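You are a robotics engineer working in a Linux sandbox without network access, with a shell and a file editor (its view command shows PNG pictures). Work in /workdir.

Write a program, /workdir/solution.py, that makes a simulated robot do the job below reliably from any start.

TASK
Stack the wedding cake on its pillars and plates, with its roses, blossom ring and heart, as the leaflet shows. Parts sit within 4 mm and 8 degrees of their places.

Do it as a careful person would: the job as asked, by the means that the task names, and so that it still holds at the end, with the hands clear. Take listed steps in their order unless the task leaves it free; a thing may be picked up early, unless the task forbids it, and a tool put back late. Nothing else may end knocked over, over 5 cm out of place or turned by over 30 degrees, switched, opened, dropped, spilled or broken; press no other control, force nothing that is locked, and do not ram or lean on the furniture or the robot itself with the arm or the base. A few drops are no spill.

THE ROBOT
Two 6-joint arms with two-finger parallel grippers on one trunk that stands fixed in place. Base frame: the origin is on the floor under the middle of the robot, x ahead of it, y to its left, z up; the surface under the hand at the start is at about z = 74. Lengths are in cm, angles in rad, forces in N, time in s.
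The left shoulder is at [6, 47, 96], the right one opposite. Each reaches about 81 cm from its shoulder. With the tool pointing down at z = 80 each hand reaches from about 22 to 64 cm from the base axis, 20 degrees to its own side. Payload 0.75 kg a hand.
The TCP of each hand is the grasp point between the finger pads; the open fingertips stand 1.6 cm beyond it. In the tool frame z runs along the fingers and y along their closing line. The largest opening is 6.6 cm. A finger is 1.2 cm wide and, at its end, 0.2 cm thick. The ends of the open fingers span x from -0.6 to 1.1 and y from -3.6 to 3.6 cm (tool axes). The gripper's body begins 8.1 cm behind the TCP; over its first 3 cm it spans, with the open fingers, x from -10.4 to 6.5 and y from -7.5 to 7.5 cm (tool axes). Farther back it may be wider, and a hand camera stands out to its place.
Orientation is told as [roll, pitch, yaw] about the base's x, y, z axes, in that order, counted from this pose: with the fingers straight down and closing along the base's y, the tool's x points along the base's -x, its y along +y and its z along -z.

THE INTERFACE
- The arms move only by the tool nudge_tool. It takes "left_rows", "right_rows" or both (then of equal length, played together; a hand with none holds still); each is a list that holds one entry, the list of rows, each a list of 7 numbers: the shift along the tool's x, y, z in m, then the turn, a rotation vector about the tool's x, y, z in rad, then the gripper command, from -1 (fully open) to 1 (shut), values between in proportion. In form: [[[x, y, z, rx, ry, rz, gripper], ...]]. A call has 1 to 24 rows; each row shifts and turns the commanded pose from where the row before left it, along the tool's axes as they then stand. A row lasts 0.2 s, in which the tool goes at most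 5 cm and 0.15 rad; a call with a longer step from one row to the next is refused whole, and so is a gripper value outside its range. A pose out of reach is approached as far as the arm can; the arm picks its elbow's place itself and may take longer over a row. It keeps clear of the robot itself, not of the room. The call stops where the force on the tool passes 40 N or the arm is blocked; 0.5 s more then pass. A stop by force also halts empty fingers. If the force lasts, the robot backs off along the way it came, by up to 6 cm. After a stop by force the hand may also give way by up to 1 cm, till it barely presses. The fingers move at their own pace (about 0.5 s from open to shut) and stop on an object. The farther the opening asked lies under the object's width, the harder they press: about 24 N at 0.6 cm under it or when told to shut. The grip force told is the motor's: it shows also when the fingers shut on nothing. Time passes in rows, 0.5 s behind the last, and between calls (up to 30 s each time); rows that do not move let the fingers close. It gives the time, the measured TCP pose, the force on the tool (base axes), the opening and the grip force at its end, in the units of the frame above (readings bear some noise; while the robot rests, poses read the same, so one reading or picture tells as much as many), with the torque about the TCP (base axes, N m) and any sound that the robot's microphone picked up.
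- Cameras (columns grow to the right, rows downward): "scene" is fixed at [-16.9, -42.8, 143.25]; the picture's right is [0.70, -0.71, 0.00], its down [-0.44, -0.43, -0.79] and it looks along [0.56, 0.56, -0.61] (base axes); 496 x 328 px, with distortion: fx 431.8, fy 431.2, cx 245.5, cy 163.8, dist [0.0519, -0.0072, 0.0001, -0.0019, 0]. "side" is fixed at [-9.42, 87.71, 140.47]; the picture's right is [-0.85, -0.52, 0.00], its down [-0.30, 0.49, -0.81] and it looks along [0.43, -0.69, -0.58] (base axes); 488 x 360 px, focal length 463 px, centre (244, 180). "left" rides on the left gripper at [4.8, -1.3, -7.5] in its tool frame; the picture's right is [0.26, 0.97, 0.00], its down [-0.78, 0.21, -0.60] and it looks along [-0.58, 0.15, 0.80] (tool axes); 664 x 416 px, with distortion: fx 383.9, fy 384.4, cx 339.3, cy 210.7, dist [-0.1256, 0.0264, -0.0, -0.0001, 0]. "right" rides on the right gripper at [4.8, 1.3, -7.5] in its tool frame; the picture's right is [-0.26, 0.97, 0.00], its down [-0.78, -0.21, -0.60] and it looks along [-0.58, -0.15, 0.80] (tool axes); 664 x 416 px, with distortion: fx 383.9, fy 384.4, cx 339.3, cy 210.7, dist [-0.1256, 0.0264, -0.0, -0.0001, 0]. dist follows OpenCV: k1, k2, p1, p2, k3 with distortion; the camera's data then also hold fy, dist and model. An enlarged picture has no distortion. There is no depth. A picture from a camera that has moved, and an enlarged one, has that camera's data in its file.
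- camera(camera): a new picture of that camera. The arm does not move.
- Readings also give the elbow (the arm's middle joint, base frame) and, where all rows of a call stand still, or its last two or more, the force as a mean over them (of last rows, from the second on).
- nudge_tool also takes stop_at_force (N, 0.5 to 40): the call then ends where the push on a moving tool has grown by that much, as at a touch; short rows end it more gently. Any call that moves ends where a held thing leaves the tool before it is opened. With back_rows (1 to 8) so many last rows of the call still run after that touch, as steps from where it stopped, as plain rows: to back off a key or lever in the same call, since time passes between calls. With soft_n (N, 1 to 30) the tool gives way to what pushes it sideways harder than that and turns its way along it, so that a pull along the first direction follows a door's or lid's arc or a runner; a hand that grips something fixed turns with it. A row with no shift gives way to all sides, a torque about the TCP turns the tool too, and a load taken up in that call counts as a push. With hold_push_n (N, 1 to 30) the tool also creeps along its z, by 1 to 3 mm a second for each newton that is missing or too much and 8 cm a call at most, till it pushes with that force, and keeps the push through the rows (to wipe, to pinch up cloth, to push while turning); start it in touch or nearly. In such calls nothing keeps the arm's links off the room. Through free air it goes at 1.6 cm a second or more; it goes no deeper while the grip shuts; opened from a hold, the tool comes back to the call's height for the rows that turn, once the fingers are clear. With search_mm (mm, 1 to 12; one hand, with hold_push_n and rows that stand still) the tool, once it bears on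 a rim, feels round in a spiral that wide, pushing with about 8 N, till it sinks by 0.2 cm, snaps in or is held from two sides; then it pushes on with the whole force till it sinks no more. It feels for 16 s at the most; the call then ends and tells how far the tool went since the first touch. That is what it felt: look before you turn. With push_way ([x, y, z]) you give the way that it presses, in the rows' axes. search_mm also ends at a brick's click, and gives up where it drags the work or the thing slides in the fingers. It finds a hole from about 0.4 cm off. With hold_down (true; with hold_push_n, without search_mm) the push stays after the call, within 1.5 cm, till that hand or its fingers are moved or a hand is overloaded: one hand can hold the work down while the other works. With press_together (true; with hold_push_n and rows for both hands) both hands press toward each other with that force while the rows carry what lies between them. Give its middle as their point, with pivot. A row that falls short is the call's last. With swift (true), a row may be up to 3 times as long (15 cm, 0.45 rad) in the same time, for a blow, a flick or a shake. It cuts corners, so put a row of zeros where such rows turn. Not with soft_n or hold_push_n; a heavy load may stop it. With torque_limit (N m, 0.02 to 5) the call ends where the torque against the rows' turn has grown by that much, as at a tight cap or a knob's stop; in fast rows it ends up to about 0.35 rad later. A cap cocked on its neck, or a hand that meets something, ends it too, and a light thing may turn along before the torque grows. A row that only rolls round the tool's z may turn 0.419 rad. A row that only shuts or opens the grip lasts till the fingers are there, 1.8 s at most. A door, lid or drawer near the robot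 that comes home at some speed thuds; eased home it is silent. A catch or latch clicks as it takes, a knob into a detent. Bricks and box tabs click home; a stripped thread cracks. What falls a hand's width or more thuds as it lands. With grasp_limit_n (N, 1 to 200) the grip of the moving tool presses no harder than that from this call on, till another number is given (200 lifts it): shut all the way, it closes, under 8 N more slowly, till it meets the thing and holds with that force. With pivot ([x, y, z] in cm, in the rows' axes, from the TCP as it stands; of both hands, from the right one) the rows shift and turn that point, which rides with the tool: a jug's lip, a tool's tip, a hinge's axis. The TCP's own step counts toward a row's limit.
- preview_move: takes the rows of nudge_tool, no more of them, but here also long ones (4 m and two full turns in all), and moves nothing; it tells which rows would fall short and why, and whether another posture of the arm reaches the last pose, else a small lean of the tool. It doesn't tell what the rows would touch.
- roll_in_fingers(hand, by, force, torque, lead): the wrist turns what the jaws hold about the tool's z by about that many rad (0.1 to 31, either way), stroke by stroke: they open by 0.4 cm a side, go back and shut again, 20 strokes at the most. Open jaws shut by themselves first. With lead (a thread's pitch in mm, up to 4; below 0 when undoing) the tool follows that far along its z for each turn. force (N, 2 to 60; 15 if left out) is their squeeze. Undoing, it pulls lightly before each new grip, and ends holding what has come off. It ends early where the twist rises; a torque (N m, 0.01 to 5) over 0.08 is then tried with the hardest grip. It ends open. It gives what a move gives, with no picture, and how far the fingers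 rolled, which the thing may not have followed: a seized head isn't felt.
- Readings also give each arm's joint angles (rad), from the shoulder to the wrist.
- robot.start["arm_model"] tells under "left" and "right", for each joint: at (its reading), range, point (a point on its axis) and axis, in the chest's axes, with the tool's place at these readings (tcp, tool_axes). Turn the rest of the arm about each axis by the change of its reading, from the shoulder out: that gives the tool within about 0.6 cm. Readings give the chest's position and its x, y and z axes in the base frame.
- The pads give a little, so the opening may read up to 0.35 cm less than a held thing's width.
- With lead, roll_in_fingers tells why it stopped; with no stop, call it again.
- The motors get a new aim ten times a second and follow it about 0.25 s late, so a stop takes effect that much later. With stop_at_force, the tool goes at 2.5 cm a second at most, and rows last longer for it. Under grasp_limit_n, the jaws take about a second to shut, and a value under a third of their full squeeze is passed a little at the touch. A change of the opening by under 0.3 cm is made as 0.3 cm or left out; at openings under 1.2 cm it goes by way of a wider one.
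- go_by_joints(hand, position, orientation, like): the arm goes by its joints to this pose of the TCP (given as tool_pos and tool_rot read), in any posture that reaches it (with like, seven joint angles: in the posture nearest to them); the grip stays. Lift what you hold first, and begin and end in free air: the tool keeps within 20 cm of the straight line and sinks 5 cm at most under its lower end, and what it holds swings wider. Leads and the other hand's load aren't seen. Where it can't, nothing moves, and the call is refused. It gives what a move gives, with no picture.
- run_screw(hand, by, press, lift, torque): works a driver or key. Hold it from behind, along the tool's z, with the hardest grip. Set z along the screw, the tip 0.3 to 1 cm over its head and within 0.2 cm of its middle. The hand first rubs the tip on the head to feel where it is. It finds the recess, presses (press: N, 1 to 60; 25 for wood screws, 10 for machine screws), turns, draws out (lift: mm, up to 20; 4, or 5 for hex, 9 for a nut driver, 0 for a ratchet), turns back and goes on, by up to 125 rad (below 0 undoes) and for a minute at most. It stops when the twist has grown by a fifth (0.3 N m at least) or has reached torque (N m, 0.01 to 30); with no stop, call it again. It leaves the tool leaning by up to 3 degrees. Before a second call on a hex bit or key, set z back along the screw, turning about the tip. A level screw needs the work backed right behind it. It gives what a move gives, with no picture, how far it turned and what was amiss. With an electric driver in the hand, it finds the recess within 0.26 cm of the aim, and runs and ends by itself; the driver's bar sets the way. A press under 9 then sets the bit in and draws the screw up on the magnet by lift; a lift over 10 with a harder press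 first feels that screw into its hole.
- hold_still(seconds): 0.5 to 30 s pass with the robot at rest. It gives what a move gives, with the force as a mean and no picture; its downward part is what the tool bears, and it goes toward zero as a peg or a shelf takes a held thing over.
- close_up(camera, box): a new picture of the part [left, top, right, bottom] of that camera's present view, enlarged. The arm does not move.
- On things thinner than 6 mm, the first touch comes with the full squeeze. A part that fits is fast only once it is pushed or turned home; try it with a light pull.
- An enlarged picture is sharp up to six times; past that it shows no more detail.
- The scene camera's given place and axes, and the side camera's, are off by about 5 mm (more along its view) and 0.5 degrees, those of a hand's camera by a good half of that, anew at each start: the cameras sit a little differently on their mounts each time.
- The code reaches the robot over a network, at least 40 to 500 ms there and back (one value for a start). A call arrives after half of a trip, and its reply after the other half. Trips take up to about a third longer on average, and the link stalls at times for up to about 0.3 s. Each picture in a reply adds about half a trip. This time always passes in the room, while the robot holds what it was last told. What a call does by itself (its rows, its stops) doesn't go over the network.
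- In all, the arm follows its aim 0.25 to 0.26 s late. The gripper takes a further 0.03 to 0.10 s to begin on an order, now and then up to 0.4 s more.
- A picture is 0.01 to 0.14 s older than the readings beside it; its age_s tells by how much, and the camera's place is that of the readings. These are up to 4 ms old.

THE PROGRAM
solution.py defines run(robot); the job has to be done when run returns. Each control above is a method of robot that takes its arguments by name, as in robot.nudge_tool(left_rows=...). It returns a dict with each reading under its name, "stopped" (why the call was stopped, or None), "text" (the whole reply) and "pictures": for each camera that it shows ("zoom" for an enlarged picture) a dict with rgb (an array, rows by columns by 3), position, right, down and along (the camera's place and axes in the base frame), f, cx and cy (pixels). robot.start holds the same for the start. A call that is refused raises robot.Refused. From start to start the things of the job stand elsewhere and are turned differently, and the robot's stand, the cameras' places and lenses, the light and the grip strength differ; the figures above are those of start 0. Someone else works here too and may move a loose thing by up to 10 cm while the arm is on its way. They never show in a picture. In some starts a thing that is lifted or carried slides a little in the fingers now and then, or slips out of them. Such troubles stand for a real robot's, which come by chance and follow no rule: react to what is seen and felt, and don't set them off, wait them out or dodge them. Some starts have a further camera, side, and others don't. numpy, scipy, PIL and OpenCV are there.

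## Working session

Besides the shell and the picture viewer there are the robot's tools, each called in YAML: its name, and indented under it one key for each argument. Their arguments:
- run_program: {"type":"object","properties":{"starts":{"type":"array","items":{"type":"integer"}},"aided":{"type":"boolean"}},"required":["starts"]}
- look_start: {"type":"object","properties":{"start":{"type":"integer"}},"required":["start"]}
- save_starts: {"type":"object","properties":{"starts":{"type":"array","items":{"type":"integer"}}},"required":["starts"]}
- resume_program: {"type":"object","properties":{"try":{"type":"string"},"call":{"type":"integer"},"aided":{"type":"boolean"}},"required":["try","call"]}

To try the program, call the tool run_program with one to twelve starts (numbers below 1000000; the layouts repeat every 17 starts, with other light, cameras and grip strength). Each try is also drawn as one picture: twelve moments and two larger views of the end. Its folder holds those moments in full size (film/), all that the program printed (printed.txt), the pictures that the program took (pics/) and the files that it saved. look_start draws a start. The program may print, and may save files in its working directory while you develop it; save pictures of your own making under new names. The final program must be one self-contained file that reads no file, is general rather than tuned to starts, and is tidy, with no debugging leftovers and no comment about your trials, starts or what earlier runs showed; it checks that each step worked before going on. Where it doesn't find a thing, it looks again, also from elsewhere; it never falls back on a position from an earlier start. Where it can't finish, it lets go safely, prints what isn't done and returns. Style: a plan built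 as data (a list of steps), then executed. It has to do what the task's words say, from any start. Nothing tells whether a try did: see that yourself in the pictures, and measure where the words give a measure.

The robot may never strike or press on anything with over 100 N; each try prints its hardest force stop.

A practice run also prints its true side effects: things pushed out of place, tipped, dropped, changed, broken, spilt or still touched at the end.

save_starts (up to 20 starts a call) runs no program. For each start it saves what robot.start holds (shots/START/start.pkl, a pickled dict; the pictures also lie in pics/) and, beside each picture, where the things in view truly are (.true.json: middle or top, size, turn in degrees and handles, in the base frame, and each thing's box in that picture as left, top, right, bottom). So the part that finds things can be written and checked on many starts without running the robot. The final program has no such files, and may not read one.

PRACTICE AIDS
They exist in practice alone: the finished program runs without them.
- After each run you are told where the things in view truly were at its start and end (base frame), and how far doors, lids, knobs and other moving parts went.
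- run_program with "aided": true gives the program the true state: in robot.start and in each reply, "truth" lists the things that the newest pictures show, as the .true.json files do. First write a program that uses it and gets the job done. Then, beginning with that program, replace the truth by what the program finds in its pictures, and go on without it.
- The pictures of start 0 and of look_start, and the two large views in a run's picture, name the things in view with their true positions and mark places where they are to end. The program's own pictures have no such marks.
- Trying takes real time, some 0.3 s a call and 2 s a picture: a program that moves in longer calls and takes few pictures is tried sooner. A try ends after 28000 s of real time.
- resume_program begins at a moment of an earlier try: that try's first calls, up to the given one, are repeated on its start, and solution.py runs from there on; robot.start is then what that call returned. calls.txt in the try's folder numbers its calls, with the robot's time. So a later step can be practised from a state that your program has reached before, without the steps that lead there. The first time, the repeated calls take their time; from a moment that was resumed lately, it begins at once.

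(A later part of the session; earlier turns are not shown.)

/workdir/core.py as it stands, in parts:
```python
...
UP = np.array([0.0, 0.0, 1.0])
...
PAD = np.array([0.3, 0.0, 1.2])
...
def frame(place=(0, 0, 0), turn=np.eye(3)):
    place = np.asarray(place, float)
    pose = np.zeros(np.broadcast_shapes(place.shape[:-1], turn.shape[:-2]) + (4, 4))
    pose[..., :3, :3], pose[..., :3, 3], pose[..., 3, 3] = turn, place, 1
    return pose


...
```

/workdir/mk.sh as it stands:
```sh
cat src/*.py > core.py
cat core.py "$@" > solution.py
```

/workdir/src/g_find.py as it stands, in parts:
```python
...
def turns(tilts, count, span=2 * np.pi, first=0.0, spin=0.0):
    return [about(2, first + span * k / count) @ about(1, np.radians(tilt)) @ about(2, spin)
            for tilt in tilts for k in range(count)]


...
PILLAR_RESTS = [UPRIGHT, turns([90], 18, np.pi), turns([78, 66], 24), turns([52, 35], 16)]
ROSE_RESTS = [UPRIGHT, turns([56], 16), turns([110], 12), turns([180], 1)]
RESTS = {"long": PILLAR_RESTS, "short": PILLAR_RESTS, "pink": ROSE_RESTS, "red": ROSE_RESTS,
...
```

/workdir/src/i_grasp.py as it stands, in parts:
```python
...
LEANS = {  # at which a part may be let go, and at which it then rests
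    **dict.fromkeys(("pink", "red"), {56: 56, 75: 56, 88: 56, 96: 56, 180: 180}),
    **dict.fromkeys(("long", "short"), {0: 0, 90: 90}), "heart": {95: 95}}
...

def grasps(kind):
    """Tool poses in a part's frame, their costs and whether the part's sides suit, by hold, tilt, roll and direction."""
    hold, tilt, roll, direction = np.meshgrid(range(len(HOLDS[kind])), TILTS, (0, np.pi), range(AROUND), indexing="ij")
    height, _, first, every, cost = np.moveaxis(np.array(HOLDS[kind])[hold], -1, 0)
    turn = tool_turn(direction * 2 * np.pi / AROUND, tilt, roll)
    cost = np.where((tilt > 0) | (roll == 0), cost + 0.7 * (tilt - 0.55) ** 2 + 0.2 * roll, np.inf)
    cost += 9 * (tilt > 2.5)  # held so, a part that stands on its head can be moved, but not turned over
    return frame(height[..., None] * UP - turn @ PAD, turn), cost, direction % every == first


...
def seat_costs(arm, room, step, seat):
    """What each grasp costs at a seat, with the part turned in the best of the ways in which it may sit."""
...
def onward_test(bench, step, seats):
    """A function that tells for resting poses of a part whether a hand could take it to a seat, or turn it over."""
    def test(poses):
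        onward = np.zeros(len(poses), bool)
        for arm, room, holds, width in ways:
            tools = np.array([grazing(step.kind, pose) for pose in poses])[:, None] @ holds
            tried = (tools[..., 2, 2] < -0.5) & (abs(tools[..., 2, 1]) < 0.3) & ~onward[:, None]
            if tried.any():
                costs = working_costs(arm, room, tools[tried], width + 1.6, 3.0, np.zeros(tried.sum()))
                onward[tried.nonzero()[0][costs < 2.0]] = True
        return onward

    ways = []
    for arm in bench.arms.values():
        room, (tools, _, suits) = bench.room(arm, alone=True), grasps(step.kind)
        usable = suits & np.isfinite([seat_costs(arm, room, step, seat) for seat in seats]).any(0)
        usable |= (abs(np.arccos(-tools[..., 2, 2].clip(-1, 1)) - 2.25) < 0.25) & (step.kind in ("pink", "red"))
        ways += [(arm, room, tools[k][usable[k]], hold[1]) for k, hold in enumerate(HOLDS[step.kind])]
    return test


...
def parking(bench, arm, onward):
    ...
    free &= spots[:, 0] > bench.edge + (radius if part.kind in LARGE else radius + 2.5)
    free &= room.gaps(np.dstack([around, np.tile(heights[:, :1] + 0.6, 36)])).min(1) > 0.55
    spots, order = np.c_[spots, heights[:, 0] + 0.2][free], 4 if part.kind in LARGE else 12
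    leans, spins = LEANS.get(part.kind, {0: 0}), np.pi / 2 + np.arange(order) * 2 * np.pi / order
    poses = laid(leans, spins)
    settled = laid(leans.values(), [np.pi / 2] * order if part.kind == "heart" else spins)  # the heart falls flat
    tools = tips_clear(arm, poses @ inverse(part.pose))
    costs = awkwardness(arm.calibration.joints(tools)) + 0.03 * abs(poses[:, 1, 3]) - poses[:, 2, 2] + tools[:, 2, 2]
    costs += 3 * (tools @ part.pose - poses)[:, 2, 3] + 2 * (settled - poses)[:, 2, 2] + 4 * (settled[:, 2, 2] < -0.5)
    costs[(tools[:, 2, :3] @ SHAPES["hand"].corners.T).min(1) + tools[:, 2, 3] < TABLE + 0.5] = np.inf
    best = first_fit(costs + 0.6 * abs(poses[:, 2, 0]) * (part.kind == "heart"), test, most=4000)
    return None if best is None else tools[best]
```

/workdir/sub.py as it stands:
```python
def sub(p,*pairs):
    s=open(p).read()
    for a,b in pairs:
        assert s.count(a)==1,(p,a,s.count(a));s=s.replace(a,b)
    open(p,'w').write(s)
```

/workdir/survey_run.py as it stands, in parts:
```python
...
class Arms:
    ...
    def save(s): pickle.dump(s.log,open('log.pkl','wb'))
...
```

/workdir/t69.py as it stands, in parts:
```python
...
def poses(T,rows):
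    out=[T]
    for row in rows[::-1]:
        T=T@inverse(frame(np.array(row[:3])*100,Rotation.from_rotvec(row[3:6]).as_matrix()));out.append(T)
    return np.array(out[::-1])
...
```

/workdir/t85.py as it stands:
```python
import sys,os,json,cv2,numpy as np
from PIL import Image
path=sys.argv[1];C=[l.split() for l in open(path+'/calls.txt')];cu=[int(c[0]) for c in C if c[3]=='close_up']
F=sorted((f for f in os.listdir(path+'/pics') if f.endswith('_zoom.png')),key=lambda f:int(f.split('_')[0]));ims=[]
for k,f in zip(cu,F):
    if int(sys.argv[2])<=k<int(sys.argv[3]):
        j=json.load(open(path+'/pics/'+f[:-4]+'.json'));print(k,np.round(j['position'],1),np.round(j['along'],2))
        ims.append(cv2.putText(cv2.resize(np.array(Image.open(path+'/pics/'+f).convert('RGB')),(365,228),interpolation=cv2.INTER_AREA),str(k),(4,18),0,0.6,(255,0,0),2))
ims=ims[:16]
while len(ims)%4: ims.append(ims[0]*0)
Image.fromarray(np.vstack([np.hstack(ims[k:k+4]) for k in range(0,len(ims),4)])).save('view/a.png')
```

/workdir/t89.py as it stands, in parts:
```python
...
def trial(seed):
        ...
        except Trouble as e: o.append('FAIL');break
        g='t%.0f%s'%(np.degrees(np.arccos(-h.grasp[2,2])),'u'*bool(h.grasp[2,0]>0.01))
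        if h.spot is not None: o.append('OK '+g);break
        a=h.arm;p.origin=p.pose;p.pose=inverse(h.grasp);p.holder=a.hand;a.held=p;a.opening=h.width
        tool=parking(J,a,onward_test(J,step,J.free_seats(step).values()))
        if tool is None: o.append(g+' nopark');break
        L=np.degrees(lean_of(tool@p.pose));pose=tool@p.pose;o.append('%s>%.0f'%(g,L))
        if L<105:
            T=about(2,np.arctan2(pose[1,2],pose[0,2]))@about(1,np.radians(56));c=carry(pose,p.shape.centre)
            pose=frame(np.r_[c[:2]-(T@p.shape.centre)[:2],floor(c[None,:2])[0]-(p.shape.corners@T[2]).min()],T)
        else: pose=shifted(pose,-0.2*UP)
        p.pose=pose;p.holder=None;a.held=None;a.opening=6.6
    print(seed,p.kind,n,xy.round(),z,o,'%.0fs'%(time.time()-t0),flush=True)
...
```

run_program:
  starts: [1044,1053,1054,1055,1056,1057,1058,1059]

```text
start 1044: the program ran to its end; ended at 1835 s after 817 calls; force stops 0; side effects: none; picture: runs/031_start1044/film.png
truly, at the start (base frame, cm): bottom cake tier middle [34.3, 5.0, 78.1], turned -90.0 degrees; pink sugar rose middle [36.1, 31.0, 76.4], turned 172.0 degrees; pink sugar rose middle [40.7, -9.2, 76.4], turned 6.0 degrees; pink sugar rose middle [30.6, 26.5, 76.4], turned -90.0 degrees; pink sugar rose middle [30.6, -16.5, 76.4], turned -90.0 degrees; red sugar rose middle [26.2, 20.0, 76.6], turned -106.0 degrees; long pillar middle [43.4, 21.4, 77.9], turned 127.0 degrees; long pillar middle [45.2, -9.5, 77.9], turned 163.0 degrees; long pillar middle [40.7, 29.5, 77.9], turned 179.0 degrees; long pillar middle [40.8, -16.5, 77.9], turned -90.0 degrees; large separator plate middle [28.2, -27.1, 76.5], turned -90.0 degrees; middle cake tier middle [41.6, 45.3, 78.0], turned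 -62.0 degrees; red sugar rose middle [25.0, -11.3, 76.6], turned -90.0 degrees; short pillar middle [35.8, 21.3, 77.1], turned -90.0 degrees; short pillar middle [35.8, -11.3, 77.1], turned -90.0 degrees; short pillar middle [34.4, 25.2, 77.1], turned -106.0 degrees
truly, at the end (base frame, cm): bottom cake tier middle [34.3, 5.0, 78.1], turned -90.0 degrees; pink sugar rose middle [34.3, -2.2, 82.1], turned 157.0 degrees; pink sugar rose middle [41.5, 5.1, 82.1], turned 36.0 degrees; pink sugar rose middle [34.3, 12.2, 82.1], turned -104.0 degrees; pink sugar rose middle [27.1, 5.0, 82.1], turned -59.0 degrees; red sugar rose middle [34.3, 5.0, 94.1], turned 101.0 degrees; long pillar middle [37.9, 8.7, 83.6], turned 97.0 degrees; long pillar middle [38.0, 1.3, 83.6], turned 178.0 degrees; long pillar middle [30.6, 8.7, 83.6], turned 178.0 degrees; long pillar middle [30.7, 1.3, 83.6], turned -30.0 degrees; large separator plate middle [34.3, 5.0, 87.7], turned 90.0 degrees; middle cake tier middle [34.3, 5.0, 90.3], turned -90.0 degrees; short pillar middle [37.0, 2.3, 94.0], turned -62.0 degrees; short pillar middle [37.0, 7.7, 94.0], turned -47.0 degrees; short pillar middle [31.6, 2.3, 94.0], turned -128.0 degrees; short pillar middle [31.6, 7.8, 94.0], turned -166.0 degrees
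TROUBLE 433 a part (red) is not where it should be
TROUBLE 455 no hand can take a part for the upper red rose
stacked 20 1224 s cpu 119 MB 345 pics 270

start 1053: the program ran to its end; ended at 2149 s after 972 calls; force stops 0; side effects: none; picture: runs/031_start1053/film.png
truly, at the start (base frame, cm): bottom cake tier middle [38.7, 9.0, 78.1], turned -90.0 degrees; pink sugar rose middle [35.6, 26.3, 76.4], turned -90.0 degrees; pink sugar rose middle [35.8, -6.4, 76.4], turned -91.0 degrees; pink sugar rose middle [35.7, 34.1, 76.4], turned 104.0 degrees; pink sugar rose middle [34.0, -9.8, 75.8], turned -103.0 degrees; red sugar rose middle [30.0, 26.3, 76.6], turned -90.0 degrees; long pillar middle [45.8, 26.3, 77.9], turned -90.0 degrees; long pillar middle [46.0, -6.5, 77.9], turned -91.0 degrees; long pillar middle [45.8, 31.5, 77.9], turned -90.0 degrees; long pillar middle [46.0, -11.7, 77.9], turned -91.0 degrees; large separator plate middle [33.2, -22.1, 76.5], turned -91.0 degrees; middle cake tier middle [47.3, 47.5, 78.0], turned -57.0 degrees; red sugar rose middle [30.2, -6.3, 76.6], turned -91.0 degrees; short pillar middle [39.8, 28.4, 77.1], turned -95.0 degrees; short pillar middle [41.0, -6.4, 77.1], turned -91.0 degrees; short pillar middle [40.8, 31.5, 77.1], turned -90.0 degrees
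truly, at the end (base frame, cm): bottom cake tier middle [38.7, 9.0, 78.1], turned -90.0 degrees; pink sugar rose middle [45.9, 9.1, 82.1], turned -104.0 degrees; pink sugar rose middle [31.5, 9.1, 82.1], turned -62.0 degrees; pink sugar rose middle [38.7, 16.3, 82.1], turned 82.0 degrees; pink sugar rose middle [38.7, 1.8, 82.1], turned 44.0 degrees; red sugar rose middle [38.8, 9.1, 94.1], turned -56.0 degrees; long pillar middle [42.4, 12.7, 83.6], turned -104.0 degrees; long pillar middle [35.0, 5.3, 83.6], turned -70.0 degrees; long pillar middle [34.9, 12.8, 83.6], turned -90.0 degrees; long pillar middle [42.3, 5.3, 83.6], turned -120.0 degrees; large separator plate middle [38.7, 9.1, 87.7], turned -90.0 degrees; middle cake tier middle [38.7, 9.1, 90.3], turned -90.0 degrees; red sugar rose middle [38.7, 9.1, 82.9], turned -120.0 degrees; short pillar middle [41.4, 11.8, 94.0], turned -121.0 degrees; short pillar middle [36.0, 6.3, 94.0], turned -105.0 degrees; short pillar middle [36.0, 11.8, 94.0], turned -120.0 degrees
TROUBLE 89 a part (pink) is not where it should be
TROUBLE 261 a part (red) is not where it should be
TROUBLE 741 a part (top) is not where it should be
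TROUBLE 852 the left arm cannot bring the part to its place
TROUBLE 861 a part (ring) is not where it should be
stacked 20 1432 s cpu 176 MB 1387 pics 308

start 1054: the program ran to its end; ended at 1944 s after 885 calls; force stops 0; side effects: none; picture: runs/031_start1054/film.png
truly, at the start (base frame, cm): bottom cake tier middle [37.1, 14.5, 78.1], turned -87.0 degrees; pink sugar rose middle [35.8, 31.8, 76.4], turned -88.0 degrees; pink sugar rose middle [35.6, -1.3, 76.4], turned -90.0 degrees; pink sugar rose middle [35.6, 37.0, 76.4], turned -88.0 degrees; pink sugar rose middle [35.6, -6.5, 76.4], turned -90.0 degrees; red sugar rose middle [30.2, 31.5, 76.6], turned -88.0 degrees; long pillar middle [46.0, 32.1, 77.9], turned -88.0 degrees; long pillar middle [48.4, -0.2, 77.9], turned 175.0 degrees; long pillar middle [46.3, 40.7, 77.9], turned 49.0 degrees; long pillar middle [47.2, -8.6, 77.9], turned 80.0 degrees; large separator plate middle [33.2, -17.1, 76.5], turned -90.0 degrees; middle cake tier middle [47.0, 53.5, 78.0], turned -52.0 degrees; red sugar rose middle [30.0, -1.3, 76.6], turned -90.0 degrees; short pillar middle [41.0, 32.0, 77.1], turned -88.0 degrees; short pillar middle [40.8, -1.3, 77.1], turned -90.0 degrees; short pillar middle [40.8, 37.2, 77.1], turned -88.0 degrees
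truly, at the end (base frame, cm): bottom cake tier middle [31.8, 13.3, 78.1], turned -88.0 degrees; pink sugar rose middle [31.5, 20.5, 82.1], turned -79.0 degrees; pink sugar rose middle [24.6, 12.9, 82.1], turned -59.0 degrees; pink sugar rose middle [39.1, 13.5, 82.1], turned -119.0 degrees; pink sugar rose middle [32.1, 6.0, 82.1], turned -90.0 degrees; red sugar rose middle [31.9, 13.4, 94.1], turned -130.0 degrees; long pillar middle [35.4, 17.1, 83.6], turned -89.0 degrees; long pillar middle [28.3, 9.4, 83.6], turned 131.0 degrees; long pillar middle [27.9, 16.8, 83.6], turned 3.0 degrees; large separator plate middle [31.8, 13.3, 87.7], turned -88.0 degrees; middle cake tier middle [31.8, 13.4, 90.3], turned -88.0 degrees; red sugar rose middle [31.8, 13.2, 82.9], turned -121.0 degrees; short pillar middle [34.5, 16.2, 94.0], turned -101.0 degrees; short pillar middle [29.1, 16.0, 94.0], turned -43.0 degrees; small separator plate middle [31.9, 13.5, 97.3], turned -178.0 degrees; top cake tier middle [31.9, 13.6, 99.5], turned -88.0 degrees
RESURVEY the bottom tier has been moved
TROUBLE 159 a part (pink) is not where it should be
TROUBLE 313 a part (red) is not where it should be
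stacked 20 1251 s cpu 119 MB 335 pics 294

start 1055: the program ran to its end; ended at 2033 s after 881 calls; force stops 0; side effects: none; picture: runs/031_start1055/film.png
truly, at the start (base frame, cm): bottom cake tier middle [38.0, 15.0, 78.1], turned -90.0 degrees; pink sugar rose middle [34.1, 32.8, 76.4], turned -91.0 degrees; pink sugar rose middle [35.6, -1.3, 76.4], turned -90.0 degrees; pink sugar rose middle [34.1, 38.0, 76.4], turned -91.0 degrees; pink sugar rose middle [35.6, -6.5, 76.4], turned -90.0 degrees; red sugar rose middle [28.5, 32.9, 76.6], turned -91.0 degrees; long pillar middle [44.3, 32.7, 77.9], turned -91.0 degrees; long pillar middle [47.7, 0.7, 77.9], turned -125.0 degrees; long pillar middle [44.3, 37.9, 77.9], turned -91.0 degrees; long pillar middle [45.8, -6.5, 77.9], turned -90.0 degrees; large separator plate middle [33.2, -17.1, 76.5], turned -90.0 degrees; middle cake tier middle [44.7, 54.1, 78.0], turned -1.0 degrees; red sugar rose middle [30.0, -1.3, 76.6], turned -90.0 degrees; short pillar middle [39.3, 32.8, 77.1], turned -91.0 degrees; short pillar middle [53.4, 0.9, 74.9], turned -80.0 degrees; short pillar middle [39.3, 38.0, 77.1], turned -91.0 degrees
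truly, at the end (base frame, cm): bottom cake tier middle [38.0, 15.0, 78.1], turned -90.0 degrees; pink sugar rose middle [30.8, 15.0, 82.0], turned -140.0 degrees; pink sugar rose middle [38.0, 22.1, 82.0], turned -44.0 degrees; pink sugar rose middle [45.2, 15.0, 82.0], turned -134.0 degrees; pink sugar rose middle [38.0, 7.8, 82.0], turned -57.0 degrees; red sugar rose middle [38.1, 14.9, 94.0], turned 159.0 degrees; long pillar middle [34.3, 18.6, 83.5], turned -91.0 degrees; long pillar middle [41.8, 11.3, 83.5], turned -128.0 degrees; long pillar middle [41.7, 18.6, 83.5], turned -92.0 degrees; long pillar middle [34.3, 11.3, 83.5], turned -46.0 degrees; large separator plate middle [38.1, 14.9, 87.6], turned -90.0 degrees; middle cake tier middle [38.1, 14.9, 90.2], turned -90.0 degrees; red sugar rose middle [38.0, 15.0, 82.8], turned -135.0 degrees; short pillar middle [40.9, 12.2, 93.9], turned -45.0 degrees; short pillar middle [35.5, 12.2, 93.9], turned -170.0 degrees; short pillar middle [40.9, 17.5, 93.9], turned -106.0 degrees
TROUBLE 92 a part (pink) is not where it should be
TROUBLE 255 a part (red) is not where it should be
TROUBLE 823 a part (heart) is not where it should be
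stacked 20 1315 s cpu 120 MB 330 pics 287

start 1056: the program ran to its end; ended at 1673 s after 827 calls; force stops 0; side effects: none; picture: runs/031_start1056/film.png
truly, at the start (base frame, cm): bottom cake tier middle [36.7, 5.1, 78.1], turned -91.0 degrees; pink sugar rose middle [52.0, 21.5, 75.0], turned 179.0 degrees; pink sugar rose middle [35.6, -11.3, 76.4], turned -90.0 degrees; pink sugar rose middle [35.8, 26.8, 76.4], turned -90.0 degrees; pink sugar rose middle [35.6, -16.5, 76.4], turned -90.0 degrees; red sugar rose middle [30.2, 21.5, 76.6], turned -90.0 degrees; long pillar middle [46.0, 21.6, 77.9], turned -90.0 degrees; long pillar middle [44.5, -10.6, 77.9], turned 173.0 degrees; long pillar middle [46.0, 26.8, 77.9], turned -90.0 degrees; long pillar middle [45.3, -14.5, 77.9], turned -97.0 degrees; large separator plate middle [33.2, -27.1, 76.5], turned -90.0 degrees; middle cake tier middle [46.2, 38.1, 78.0], turned 168.0 degrees; red sugar rose middle [30.0, -11.3, 76.6], turned -90.0 degrees; short pillar middle [41.0, 21.6, 77.1], turned -90.0 degrees; short pillar middle [40.8, -11.3, 77.1], turned -90.0 degrees; short pillar middle [41.0, 25.3, 77.1], turned -117.0 degrees
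truly, at the end (base frame, cm): bottom cake tier middle [36.7, 5.1, 78.1], turned -91.0 degrees; pink sugar rose middle [36.8, 12.4, 82.1], turned -167.0 degrees; pink sugar rose middle [29.5, 5.3, 82.1], turned -60.0 degrees; pink sugar rose middle [43.9, 5.0, 82.1], turned -92.0 degrees; pink sugar rose middle [36.5, -2.0, 82.1], turned -74.0 degrees; red sugar rose middle [36.7, 5.2, 94.1], turned -166.0 degrees; long pillar middle [40.4, 8.8, 83.6], turned -104.0 degrees; long pillar middle [40.3, 1.4, 83.6], turned -172.0 degrees; long pillar middle [32.9, 1.5, 83.6], turned -102.0 degrees; long pillar middle [33.0, 8.9, 83.6], turned -78.0 degrees; large separator plate middle [36.7, 5.2, 87.7], turned -91.0 degrees; middle cake tier middle [36.6, 5.2, 90.3], turned 180.0 degrees; red sugar rose middle [36.6, 5.1, 82.9], turned -106.0 degrees; short pillar middle [39.4, 7.9, 94.0], turned -90.0 degrees; short pillar middle [33.9, 2.5, 94.0], turned -86.0 degrees; short pillar middle [34.0, 7.9, 94.0], turned -54.0 degrees
TROUBLE 201 a part (red) is not where it should be
stacked 20 1181 s cpu 104 MB 330 pics 278

start 1057: the program ran to its end; ended at 2277 s after 1011 calls; force stops 0; side effects: none; picture: runs/031_start1057/film.png
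truly, at the start (base frame, cm): bottom cake tier middle [34.7, 10.6, 78.1], turned -89.0 degrees; pink sugar rose middle [30.6, 26.3, 76.4], turned -90.0 degrees; pink sugar rose middle [30.6, -6.3, 76.4], turned -90.0 degrees; pink sugar rose middle [30.6, 31.5, 76.4], turned -90.0 degrees; pink sugar rose middle [30.6, -11.5, 76.4], turned -90.0 degrees; red sugar rose middle [25.0, 26.3, 76.6], turned -90.0 degrees; long pillar middle [40.8, 26.3, 77.9], turned -90.0 degrees; long pillar middle [42.6, -4.1, 77.9], turned 5.0 degrees; long pillar middle [48.6, 26.8, 74.9], turned -90.0 degrees; long pillar middle [40.8, -11.5, 77.9], turned -90.0 degrees; large separator plate middle [28.2, -22.1, 76.5], turned -90.0 degrees; middle cake tier middle [45.4, 47.9, 78.0], turned -129.0 degrees; red sugar rose middle [25.0, -6.3, 76.6], turned -90.0 degrees; short pillar middle [35.8, 26.3, 77.1], turned -90.0 degrees; short pillar middle [37.7, -6.2, 77.1], turned -163.0 degrees; short pillar middle [33.9, 35.6, 77.1], turned -16.0 degrees
truly, at the end (base frame, cm): bottom cake tier middle [34.7, 10.6, 78.1], turned -89.0 degrees; pink sugar rose middle [34.6, 17.9, 82.1], turned -36.0 degrees; pink sugar rose middle [27.5, 10.5, 82.1], turned -60.0 degrees; pink sugar rose middle [41.9, 10.7, 82.1], turned -119.0 degrees; pink sugar rose middle [34.8, 3.4, 82.1], turned -74.0 degrees; red sugar rose middle [34.6, 10.5, 94.1], turned 63.0 degrees; long pillar middle [38.4, 14.3, 83.6], turned -120.0 degrees; long pillar middle [38.4, 6.9, 83.6], turned -73.0 degrees; long pillar middle [30.9, 14.2, 83.6], turned 14.0 degrees; long pillar middle [31.0, 6.8, 83.6], turned -96.0 degrees; large separator plate middle [34.6, 10.6, 87.7], turned -179.0 degrees; middle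 cake tier middle [34.6, 10.5, 90.3], turned -179.0 degrees; red sugar rose middle [34.7, 10.6, 82.9], turned -128.0 degrees; short pillar middle [37.2, 13.3, 94.0], turned -74.0 degrees; short pillar middle [31.9, 7.8, 94.0], turned -179.0 degrees; short pillar middle [31.8, 13.2, 94.0], turned -13.0 degrees
TROUBLE 89 a part (pink) is not where it should be
TROUBLE 262 a part (red) is not where it should be
TROUBLE 365 the left arm has no clear way
TROUBLE 372 a part (long) is not where it should be
stacked 20 1448 s cpu 128 MB 374 pics 304

start 1058: the program ran to its end; ended at 2069 s after 918 calls; force stops 0; side effects: none; picture: runs/031_start1058/film.png
truly, at the start (base frame, cm): bottom cake tier middle [33.0, 10.0, 78.1], turned -90.0 degrees; pink sugar rose middle [29.0, 34.6, 76.4], turned -75.0 degrees; pink sugar rose middle [31.5, -4.6, 76.4], turned 9.0 degrees; pink sugar rose middle [35.0, 36.6, 76.4], turned 3.0 degrees; pink sugar rose middle [29.4, -11.6, 76.4], turned -97.0 degrees; red sugar rose middle [24.6, 26.3, 76.6], turned -89.0 degrees; long pillar middle [40.4, 26.7, 77.9], turned -89.0 degrees; long pillar middle [44.7, -2.2, 74.9], turned 164.0 degrees; long pillar middle [40.0, 34.8, 77.9], turned 63.0 degrees; long pillar middle [33.7, -9.3, 77.9], turned -120.0 degrees; large separator plate middle [25.7, -21.8, 76.5], turned -97.0 degrees; middle cake tier middle [38.4, 48.1, 78.0], turned 92.0 degrees; red sugar rose middle [24.5, -5.8, 76.6], turned -97.0 degrees; short pillar middle [43.8, 24.5, 77.1], turned -119.0 degrees; short pillar middle [36.9, -5.2, 77.1], turned 113.0 degrees; short pillar middle [35.2, 31.8, 77.1], turned -89.0 degrees
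truly, at the end (base frame, cm): bottom cake tier middle [33.0, 10.0, 78.1], turned -90.0 degrees; pink sugar rose middle [33.0, 17.2, 82.1], turned 49.0 degrees; pink sugar rose middle [33.0, 2.8, 82.1], turned 7.0 degrees; pink sugar rose middle [40.2, 10.0, 82.1], turned -12.0 degrees; pink sugar rose middle [25.8, 10.0, 82.1], turned -82.0 degrees; red sugar rose middle [33.1, 9.9, 94.1], turned -121.0 degrees; long pillar middle [29.3, 13.7, 83.6], turned -119.0 degrees; long pillar middle [29.3, 6.2, 83.6], turned 74.0 degrees; long pillar middle [36.7, 13.7, 83.6], turned 34.0 degrees; long pillar middle [36.7, 6.3, 83.6], turned -75.0 degrees; large separator plate middle [33.1, 10.0, 87.7], turned -180.0 degrees; middle cake tier middle [33.1, 10.0, 90.3], turned 0.0 degrees; red sugar rose middle [33.1, 10.0, 82.9], turned -112.0 degrees; short pillar middle [30.4, 12.7, 94.0], turned -101.0 degrees; short pillar middle [35.9, 7.3, 94.0], turned 95.0 degrees; short pillar middle [35.8, 12.7, 94.0], turned -105.0 degrees
TROUBLE 93 a part (pink) is not where it should be
TROUBLE 260 a part (red) is not where it should be
TROUBLE 301 a part (red) is not where it should be
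TROUBLE 582 a part (red) is not where it should be
stacked 20 1326 s cpu 120 MB 332 pics 281

start 1059: the program ran to its end; ended at 1950 s after 871 calls; force stops 0; side effects: none; picture: runs/031_start1059/film.png
truly, at the start (base frame, cm): bottom cake tier middle [33.0, 10.0, 78.1], turned -90.0 degrees; pink sugar rose middle [30.8, 28.8, 76.4], turned -95.0 degrees; pink sugar rose middle [30.6, -6.3, 76.4], turned -90.0 degrees; pink sugar rose middle [33.2, 33.7, 75.8], turned -172.0 degrees; pink sugar rose middle [30.6, -11.5, 76.4], turned -90.0 degrees; red sugar rose middle [25.2, 29.3, 76.6], turned -95.0 degrees; long pillar middle [41.0, 28.0, 77.9], turned -95.0 degrees; long pillar middle [39.1, -4.3, 77.9], turned -170.0 degrees; long pillar middle [41.4, 33.1, 77.9], turned -95.0 degrees; long pillar middle [39.6, -12.6, 77.9], turned 16.0 degrees; large separator plate middle [28.2, -22.1, 76.5], turned -90.0 degrees; middle cake tier middle [41.0, 45.5, 78.0], turned 174.0 degrees; red sugar rose middle [25.0, -6.3, 76.6], turned -90.0 degrees; short pillar middle [34.6, 26.8, 77.1], turned 98.0 degrees; short pillar middle [49.0, -4.7, 74.9], turned 139.0 degrees; short pillar middle [36.4, 33.6, 77.1], turned -95.0 degrees
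truly, at the end (base frame, cm): bottom cake tier middle [33.0, 10.0, 78.1], turned -90.0 degrees; pink sugar rose middle [40.2, 10.0, 82.1], turned -125.0 degrees; pink sugar rose middle [25.8, 9.9, 82.1], turned -60.0 degrees; pink sugar rose middle [33.0, 17.1, 82.1], turned 117.0 degrees; pink sugar rose middle [33.0, 2.8, 82.1], turned -75.0 degrees; red sugar rose middle [33.1, 10.0, 94.1], turned 79.0 degrees; long pillar middle [36.7, 13.7, 83.6], turned -111.0 degrees; long pillar middle [29.3, 6.3, 83.6], turned -154.0 degrees; long pillar middle [29.3, 13.7, 83.6], turned -140.0 degrees; long pillar middle [36.7, 6.3, 83.6], turned 76.0 degrees; large separator plate middle [33.0, 10.0, 87.7], turned -180.0 degrees; middle cake tier middle [33.1, 9.9, 90.3], turned 90.0 degrees; red sugar rose middle [33.0, 10.0, 82.9], turned -90.0 degrees; short pillar middle [30.4, 12.6, 94.0], turned 176.0 degrees; short pillar middle [35.8, 7.2, 94.0], turned -42.0 degrees; short pillar middle [35.8, 12.6, 94.0], turned -110.0 degrees
TROUBLE 88 a part (pink) is not where it should be
TROUBLE 213 a part (pink) is not where it should be
TROUBLE 247 a part (pink) is not where it should be
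TROUBLE 314 a part (red) is not where it should be
stacked 20 1265 s cpu 122 MB 349 pics 284
```

```bash
cd /workdir && sh mk.sh; for s in 1044 1053 1055 1057 1058 1059; do echo == $s; grep -h "INJECT\|PARK\|TROUBLE\|FOUND\|STOP\|JAM\|NOT LINED\|PICK \(pink\|red\).*lean [1-9][0-9]" runs/031_start$s/notes.txt | sed "s/array//g; s/'execute', //" | cut -c1-150; done
```

```text
== 1044
433 TROUBLE a part (red) is not where it should be [25.89 20.04 74.75]  ['advance', 'pick']
455 FOUND [('pink', ([34.04, -2.24, 80.51]), 1), ('red', ([19.92,  9.4 , 73.81]), 51)] missing []
455 TROUBLE no hand can take a part for the upper red rose ['advance', 'ch', 'choose']
504 FOUND [('short', ([ 35.78, -16.54,  74.78]), 1), ('red', ([18.75, 10.32, 73.97]), 46)] missing []
504 PICK red left [18.75 10.32 73.97] lean 46 tilt 0  spot 0 gap 0.9
== 1053
72 INJECT pink 2 True
72 PICK pink right [ 35.53 -10.36  75.17] lean 63 tilt 90 up spot None gap 1.6
82 PARK (([ 42.23, -26.54,  77.7 ]), 'lean 128')
89 TROUBLE a part (pink) is not where it should be [ 42.2  -26.44  77.74]  ['advance', 'set_down']
110 FOUND [('short', ([ 41.19, -11.44,  74.8 ]), 1), ('pink', ([ 42.1 , -35.84,  74.1 ]), 52)] missing []
207 PICK pink right [ 42.1  -35.84  74.1 ] lean 53 tilt 42  spot 3 gap 1.6
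243 INJECT red 1 True
254 PARK (([23.51, 15.03, 74.28]), 'lean 56')
261 TROUBLE a part (red) is not where it should be [23.47 15.03 74.3 ]  ['advance', 'set_down']
280 FOUND [('pink', ([38.85,  2.12, 80.55]), 0), ('red', ([23.24, 15.01, 74.03]), 51)] missing []
280 INJECT red 2 False
528 PICK red left [23.24 15.01 74.03] lean 51 tilt 42  spot 0 gap 1.6
740 STOP stopped in row 11 (right hand): the held thing left the tool; the commanded pose is now the measured one None
741 TROUBLE a part (top) is not where it should be [ 44.3  -13.98  90.12] held ['advance', 'place', 'bring', 'travel', 'follow', 'send']
762 FOUND [('red', ([38.87,  9.46, 92.15]), 3), ('top', ([ 44.31, -16.25,  74.61]), 1)] missing []
852   JAM
852 TROUBLE the left arm cannot bring the part to its place ['advance', 'place', 'bring', 'hover_pose']
852 PARK (([24.23, 20.28, 74.73]), 'lean 0')
861 TROUBLE a part (ring) is not where it should be [23.86 20.27 74.83]  ['recover', 'free_hands', 'set_down']
880 FOUND [('top', ([38.9 ,  9.29, 96.46]), 0), ('ring', ([24.61, 20.72, 73.95]), 2)] missing []
911   JAM
== 1055
76 INJECT pink 1 True
84 PARK (([24.49,  8.82, 74.28]), 'lean 56')
92 TROUBLE a part (pink) is not where it should be [24.45  8.99 74.3 ]  ['advance', 'set_down']
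111 FOUND [('heart', ([42.35, -2.85, 75.43]), 86), ('pink', ([24.41,  8.96, 74.05]), 52)] missing []
111 INJECT pink 2 False
212 PICK pink left [24.41  8.96 74.05] lean 52 tilt 42  spot 2 gap 1.6
237 INJECT red 1 True
249 PARK (([24.38, 22.49, 74.28]), 'lean 56')
255 TROUBLE a part (red) is not where it should be [24.28 22.5  74.27]  ['advance', 'set_down']
273 FOUND [('pink', ([30.6 , 15.01, 80.54]), 2), ('red', ([24.37, 22.45, 74.04]), 50)] missing []
273 INJECT red 2 False
432   JAM
520 PICK red left [24.37 22.45 74.04] lean 50 tilt 30  spot 0 gap 1.6
823 TROUBLE a part (heart) is not where it should be [ 37.94  14.93 101.16]  ['advance', 'check']
843 FOUND [('red', ([37.85, 14.96, 92.25]), 0), ('heart', ([ 37.92,  15.  , 101.21]), 0)] missing []
== 1057
73 INJECT pink 1 True
82 PARK (([22.47, 18.85, 74.28]), 'lean 56')
89 TROUBLE a part (pink) is not where it should be [22.41 18.86 74.26]  ['advance', 'set_down']
107 FOUND [('short', ([ 35.72, -11.55,  74.85]), 1), ('pink', ([22.28, 18.89, 74.08]), 53)] missing []
107 INJECT pink 2 False
214 PICK pink left [22.28 18.89 74.08] lean 53 tilt 30  spot 1 gap 1.6
245 INJECT red 1 True
254 PARK (([22.37, 18.67, 74.28]), 'lean 56')
262 TROUBLE a part (red) is not where it should be [22.37 18.71 74.3 ]  ['advance', 'set_down']
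282 FOUND [('pink', ([34.82, 17.84, 80.54]), 2), ('red', ([22.25, 18.84, 74.05]), 50)] missing []
282 INJECT red 2 False
365 TROUBLE the left arm has no clear way ['advance', 'place', 'bring', 'travel', 'route']
365 PARK (([ 37.09, -36.07,  74.2 ]), 'lean 0')
372 TROUBLE a part (long) is not where it should be [ 37.08 -36.05  74.29]  ['recover', 'free_hands', 'set_down']
394 FOUND [('red', ([22.25, 18.84, 74.05]), 50), ('long', ([ 37.18, -36.11,  74.08]), 1)] missing []
543   JAM
627 PICK red left [22.25 18.84 74.05] lean 50 tilt 30  spot 0 gap 1.6
937   JAM
== 1058
74 INJECT pink 1 True
84 PARK (([29.68, 52.45, 74.28]), 'lean 56')
93 TROUBLE a part (pink) is not where it should be [29.65 52.45 74.25]  ['advance', 'set_down']
112 FOUND [('pink', ([31.25, -4.87, 74.73]), 0), ('pink', ([29.86, 52.11, 74.06]), 52)] missing []
112 INJECT pink 2 False
205 PICK pink left [29.86 52.11 74.06] lean 52 tilt 30  spot 1 gap 1.6
241 INJECT red 1 True
250 PARK (([32.4 , 34.44, 75.08]), 'lean 56')
260 TROUBLE a part (red) is not where it should be [32.3  34.32 75.1 ]  ['advance', 'set_down']
283 FOUND [('pink', ([32.99, 16.96, 80.58]), 2), ('red', ([32.66, 33.81, 74.85]), 49)] missing []
283 INJECT red 2 True
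283 PICK red left [32.66 33.81 74.85] lean 49 tilt 90  spot None gap 1.6
293 PARK (([32.37, 34.5 , 78.08]), 'lean 128')
301 TROUBLE a part (red) is not where it should be [32.32 34.46 78.07]  ['advance', 'set_down']
323 FOUND [('pink', ([32.99, 16.96, 80.58]), 2), ('red', ([30.65, 37.2 , 78.35]), 177)] missing []
565 PICK red left [30.65 37.2  78.35] lean 178 tilt 135  spot None gap 1.6
574 PARK (([36.16, 36.57, 76.48]), 'lean 88')
582 TROUBLE a part (red) is not where it should be [36.33 36.5  76.61]  ['advance', 'set_down']
603 FOUND [('pink', ([32.99, 16.96, 80.58]), 2), ('red', ([36.35, 36.18, 76.53]), 88)] missing []
603 PICK red left [36.35 36.18 76.53] lean 88 tilt 66  spot 0 gap 1.6
== 1059
71 INJECT pink 2 True
71 PICK pink left [32.24 33.85 74.86] lean 55 tilt 90  spot None gap 1.6
81 PARK (([44.55, 20.12, 76.9 ]), 'lean 128')
88 TROUBLE a part (pink) is not where it should be [44.61 20.17 76.92]  ['advance', 'set_down']
109 FOUND [('short', ([ 35.69, -11.98,  74.82]), 1), ('pink', ([47.65, 22.19, 77.15]), 177)] missing []
197 PICK pink left [47.65 22.19 77.15] lean 178 tilt 135 up spot None gap 1.6
206 PARK (([46.32, 22.01, 75.8 ]), 'lean 96')
213 TROUBLE a part (pink) is not where it should be [46.4  21.94 75.82]  ['advance', 'set_down']
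232 FOUND [('short', ([ 35.69, -11.98,  74.82]), 1), ('pink', ([46.61, 21.89, 75.44]), 92)] missing []
232 PICK pink left [46.61 21.89 75.44] lean 92 tilt 90  spot None gap 1.6
241 PARK (([45.58, 19.96, 74.28]), 'lean 56')
247 TROUBLE a part (pink) is not where it should be [45.53 19.93 74.32]  ['advance', 'set_down']
269 FOUND [('short', ([ 35.69, -11.98,  74.82]), 1), ('pink', ([45.64, 20.02, 74.08]), 56)] missing []
269 PICK pink left [45.64 20.02 74.08] lean 56 tilt 54  spot 1 gap 1.6
298 INJECT red 1 True
306 PARK (([44.32, 17.99, 74.28]), 'lean 56')
314 TROUBLE a part (red) is not where it should be [44.31 18.08 74.34]  ['advance', 'set_down']
338 FOUND [('pink', ([33.11, 16.78, 80.55]), 1), ('red', ([44.45, 18.07, 74.05]), 49)] missing []
338 INJECT red 2 False
480   JAM
570 PICK red left [44.45 18.07 74.05] lean 49 tilt 54  spot 0 gap 1.6
```

```bash
cd /workdir && cat > /tmp/e.py <<'E'
from sub import sub
sub('src/i_grasp.py',
("{56: 56, 75: 56, 88: 56, 96: 56, 180: 180}","{56: 56, 78: 90, 88: 90, 97: 90, 180: 180}"),
("2 * (settled - poses)[:, 2, 2]","2 * abs(settled - poses)[:, 2, 2]"))
sub('src/g_find.py',("turns([110], 12)","turns([90, 120], 12)"))
E
PYTHONPATH=$PYTHONPATH:. python /tmp/e.py && sh mk.sh; sed -i 's/np.radians(56));c=/np.radians(56 if L<70 else 90));c=/' t89.py; export OMP_NUM_THREADS=1 OPENBLAS_NUM_THREADS=1; (python t89.py 0 30 > /tmp/a.txt 2>&1 & python t89.py 30 60 > /tmp/b.txt 2>&1; wait); cat /tmp/a.txt /tmp/b.txt | awk -F"'" '{n=(NF-1)/2; c[n]++; if(n>3||$0!~/OK/) print} END{for(k in c) print k,c[k]}'
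python t85.py runs/030_start1047 383 412 >/dev/null; cp view/a.png view/b.png; python t85.py runs/030_start1051 726 752 > /dev/null; python - <<'E'
from PIL import Image; import numpy as np
a,b=np.array(Image.open('/workdir/view/b.png')),np.array(Image.open('/workdir/view/a.png'))
Image.fromarray(np.vstack([a[:456],b[:456]])).save('/workdir/view/a.png')
E
```

```text
5 pink 3 [30. 32.] 74.8 ['t135u>97', 't120u>88', 't90>56', 'OK t54'] 3s
7 red 11 [22. 16.] 74.0 ['t135u>97', 't120>88', 't120>88', 't120>88', 't120>88'] 4s
9 pink 3 [41. 33.] 74.8 ['t180>180', 't135u>97', 't90>56', 'OK t66'] 25s
18 red 4 [29. 36.] 74.8 ['t135u>97', 't120>88', 't90>56', 'OK t54'] 2s
26 red 4 [29. 27.] 74.0 ['t135u>97', 't120>88', 't120>88', 't120>88', 't120>88'] 3s
29 pink 3 [22.  4.] 74.8 ['t180>180', 't135u>97', 't90>88', 'OK t66'] 3s
49 pink 3 [28. -9.] 74.8 ['t155u>180', 't135>97', 't120u>97', 't120>88', 't120>88'] 12s
50 red 4 [39. 25.] 74.8 ['t135u>97', 't120>97', 't90>88', 't90>88', 't90>88'] 4s
52 pink 0 [36. 34.] 74.8 ['t135u>97', 't120>88', 't90>56', 'OK t54'] 4s
2 32
3 19
4 5
5 4
```

View /workdir/view/a.png

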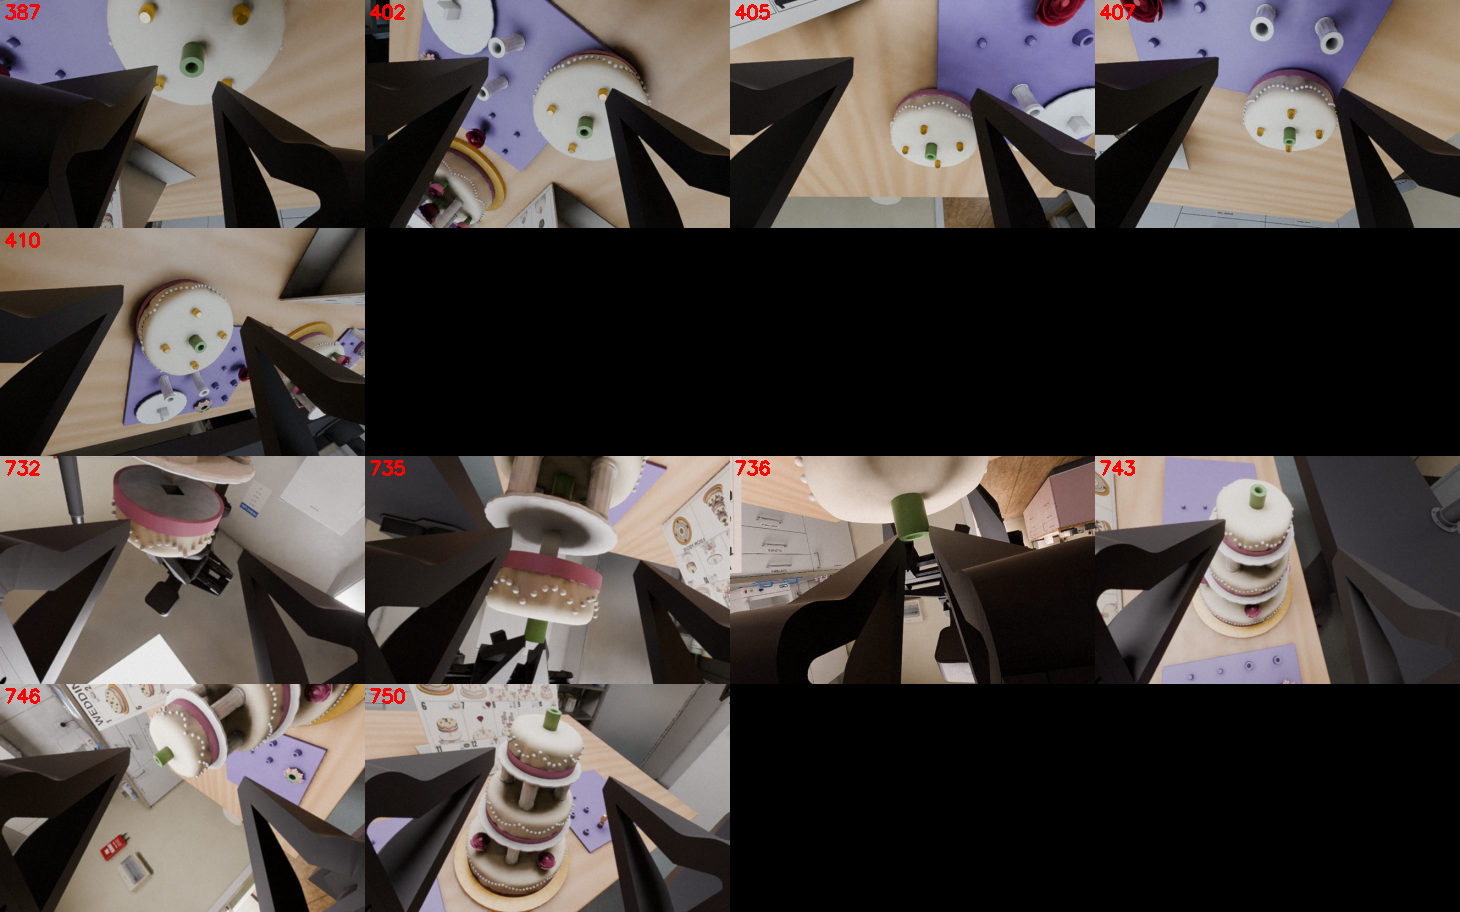

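```bash
cd /workdir && cat > /tmp/e.py <<'E'
from sub import sub
sub('src/i_grasp.py',
("""            tried = (tools[..., 2, 2] < -0.5) & (abs(tools[..., 2, 1]) < 0.3) & ~onward[:, None]
""","""            tried = (tools[..., 2, 2] < -0.5) & (abs(tools[..., 2, 1]) < 0.3) & ~onward[:, None]
            tried &= turns_over(holds) == (poses[:, 2, 2:3] < -0.5)
"""),
("""        usable = suits & np.isfinite([seat_costs(arm, room, step, seat) for seat in seats]).any(0)
        usable |= (abs(np.arccos(-tools[..., 2, 2].clip(-1, 1)) - 2.25) < 0.25) & (step.kind in ("pink", "red"))
""","""        usable = suits & (np.isfinite([seat_costs(arm, room, step, seat) for seat in seats]).any(0) | turns_over(tools))
"""),
("""    cost = np.where((tilt > 0) | (roll == 0), cost + 0.7 * (tilt - 0.55) ** 2 + 0.2 * roll, np.inf)
    cost += 9 * (tilt > 2.5)  # held so, a part that stands on its head can be moved, but not turned over
    return frame(height[..., None] * UP - turn @ PAD, turn), cost, direction % every == first
""","""    cost = np.where((tilt > 0) | (roll == 0), cost + 0.7 * (tilt - 0.55) ** 2 + 0.2 * roll, np.inf)
    cost += 9 * ((tilt > 2) & ~turns_over(turn))
    return frame(height[..., None] * UP - turn @ PAD, turn), cost, direction % every == first
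"""),
("""def grasps(kind):
""","""def turns_over(holds):
    \"\"\"Whether by these tool poses, in a part's frame, a part that stands on its head can be laid on its side.\"\"\"
    return (holds[..., 2, 2] > 0.3) & (holds[..., 2, 2] < 0.8)


def grasps(kind):
"""))
E
PYTHONPATH=$PYTHONPATH:. python /tmp/e.py && sh mk.sh; export OMP_NUM_THREADS=1 OPENBLAS_NUM_THREADS=1; (python t89.py 0 45 > /tmp/a.txt 2>&1 & python t89.py 45 90 > /tmp/b.txt 2>&1; wait); cat /tmp/a.txt /tmp/b.txt | awk -F"'" '{n=(NF-1)/2; c[n]++; if(n>3||$0!~/OK/) print} END{for(k in c) print k,c[k]}'; grep -h "PICK\|JAM" runs/02[78]_*/notes.txt runs/031_*/notes.txt | awk '$2=="PICK"{k=$3;n[k]++} $2=="JAM"{j[k]++} END{for(k in n) print k,n[k],j[k]+0}'
```

```text
29 pink 3 [22.  4.] 74.8 ['t180>180', 't135u>97', 't90>88', 'OK t66'] 3s
75 red 11 [21. 14.] 74.0 ['FAIL'] 1s
1 1
2 67
3 21
4 1
small 34 1
red 74 0
ring 35 5
large 33 2
pink 137 0
short 130 0
middle 32 1
long 129 3
heart 34 0
top 37 0
```

```bash
cd /workdir && sh mk.sh dev_job.py
```

```text
(no output)
```

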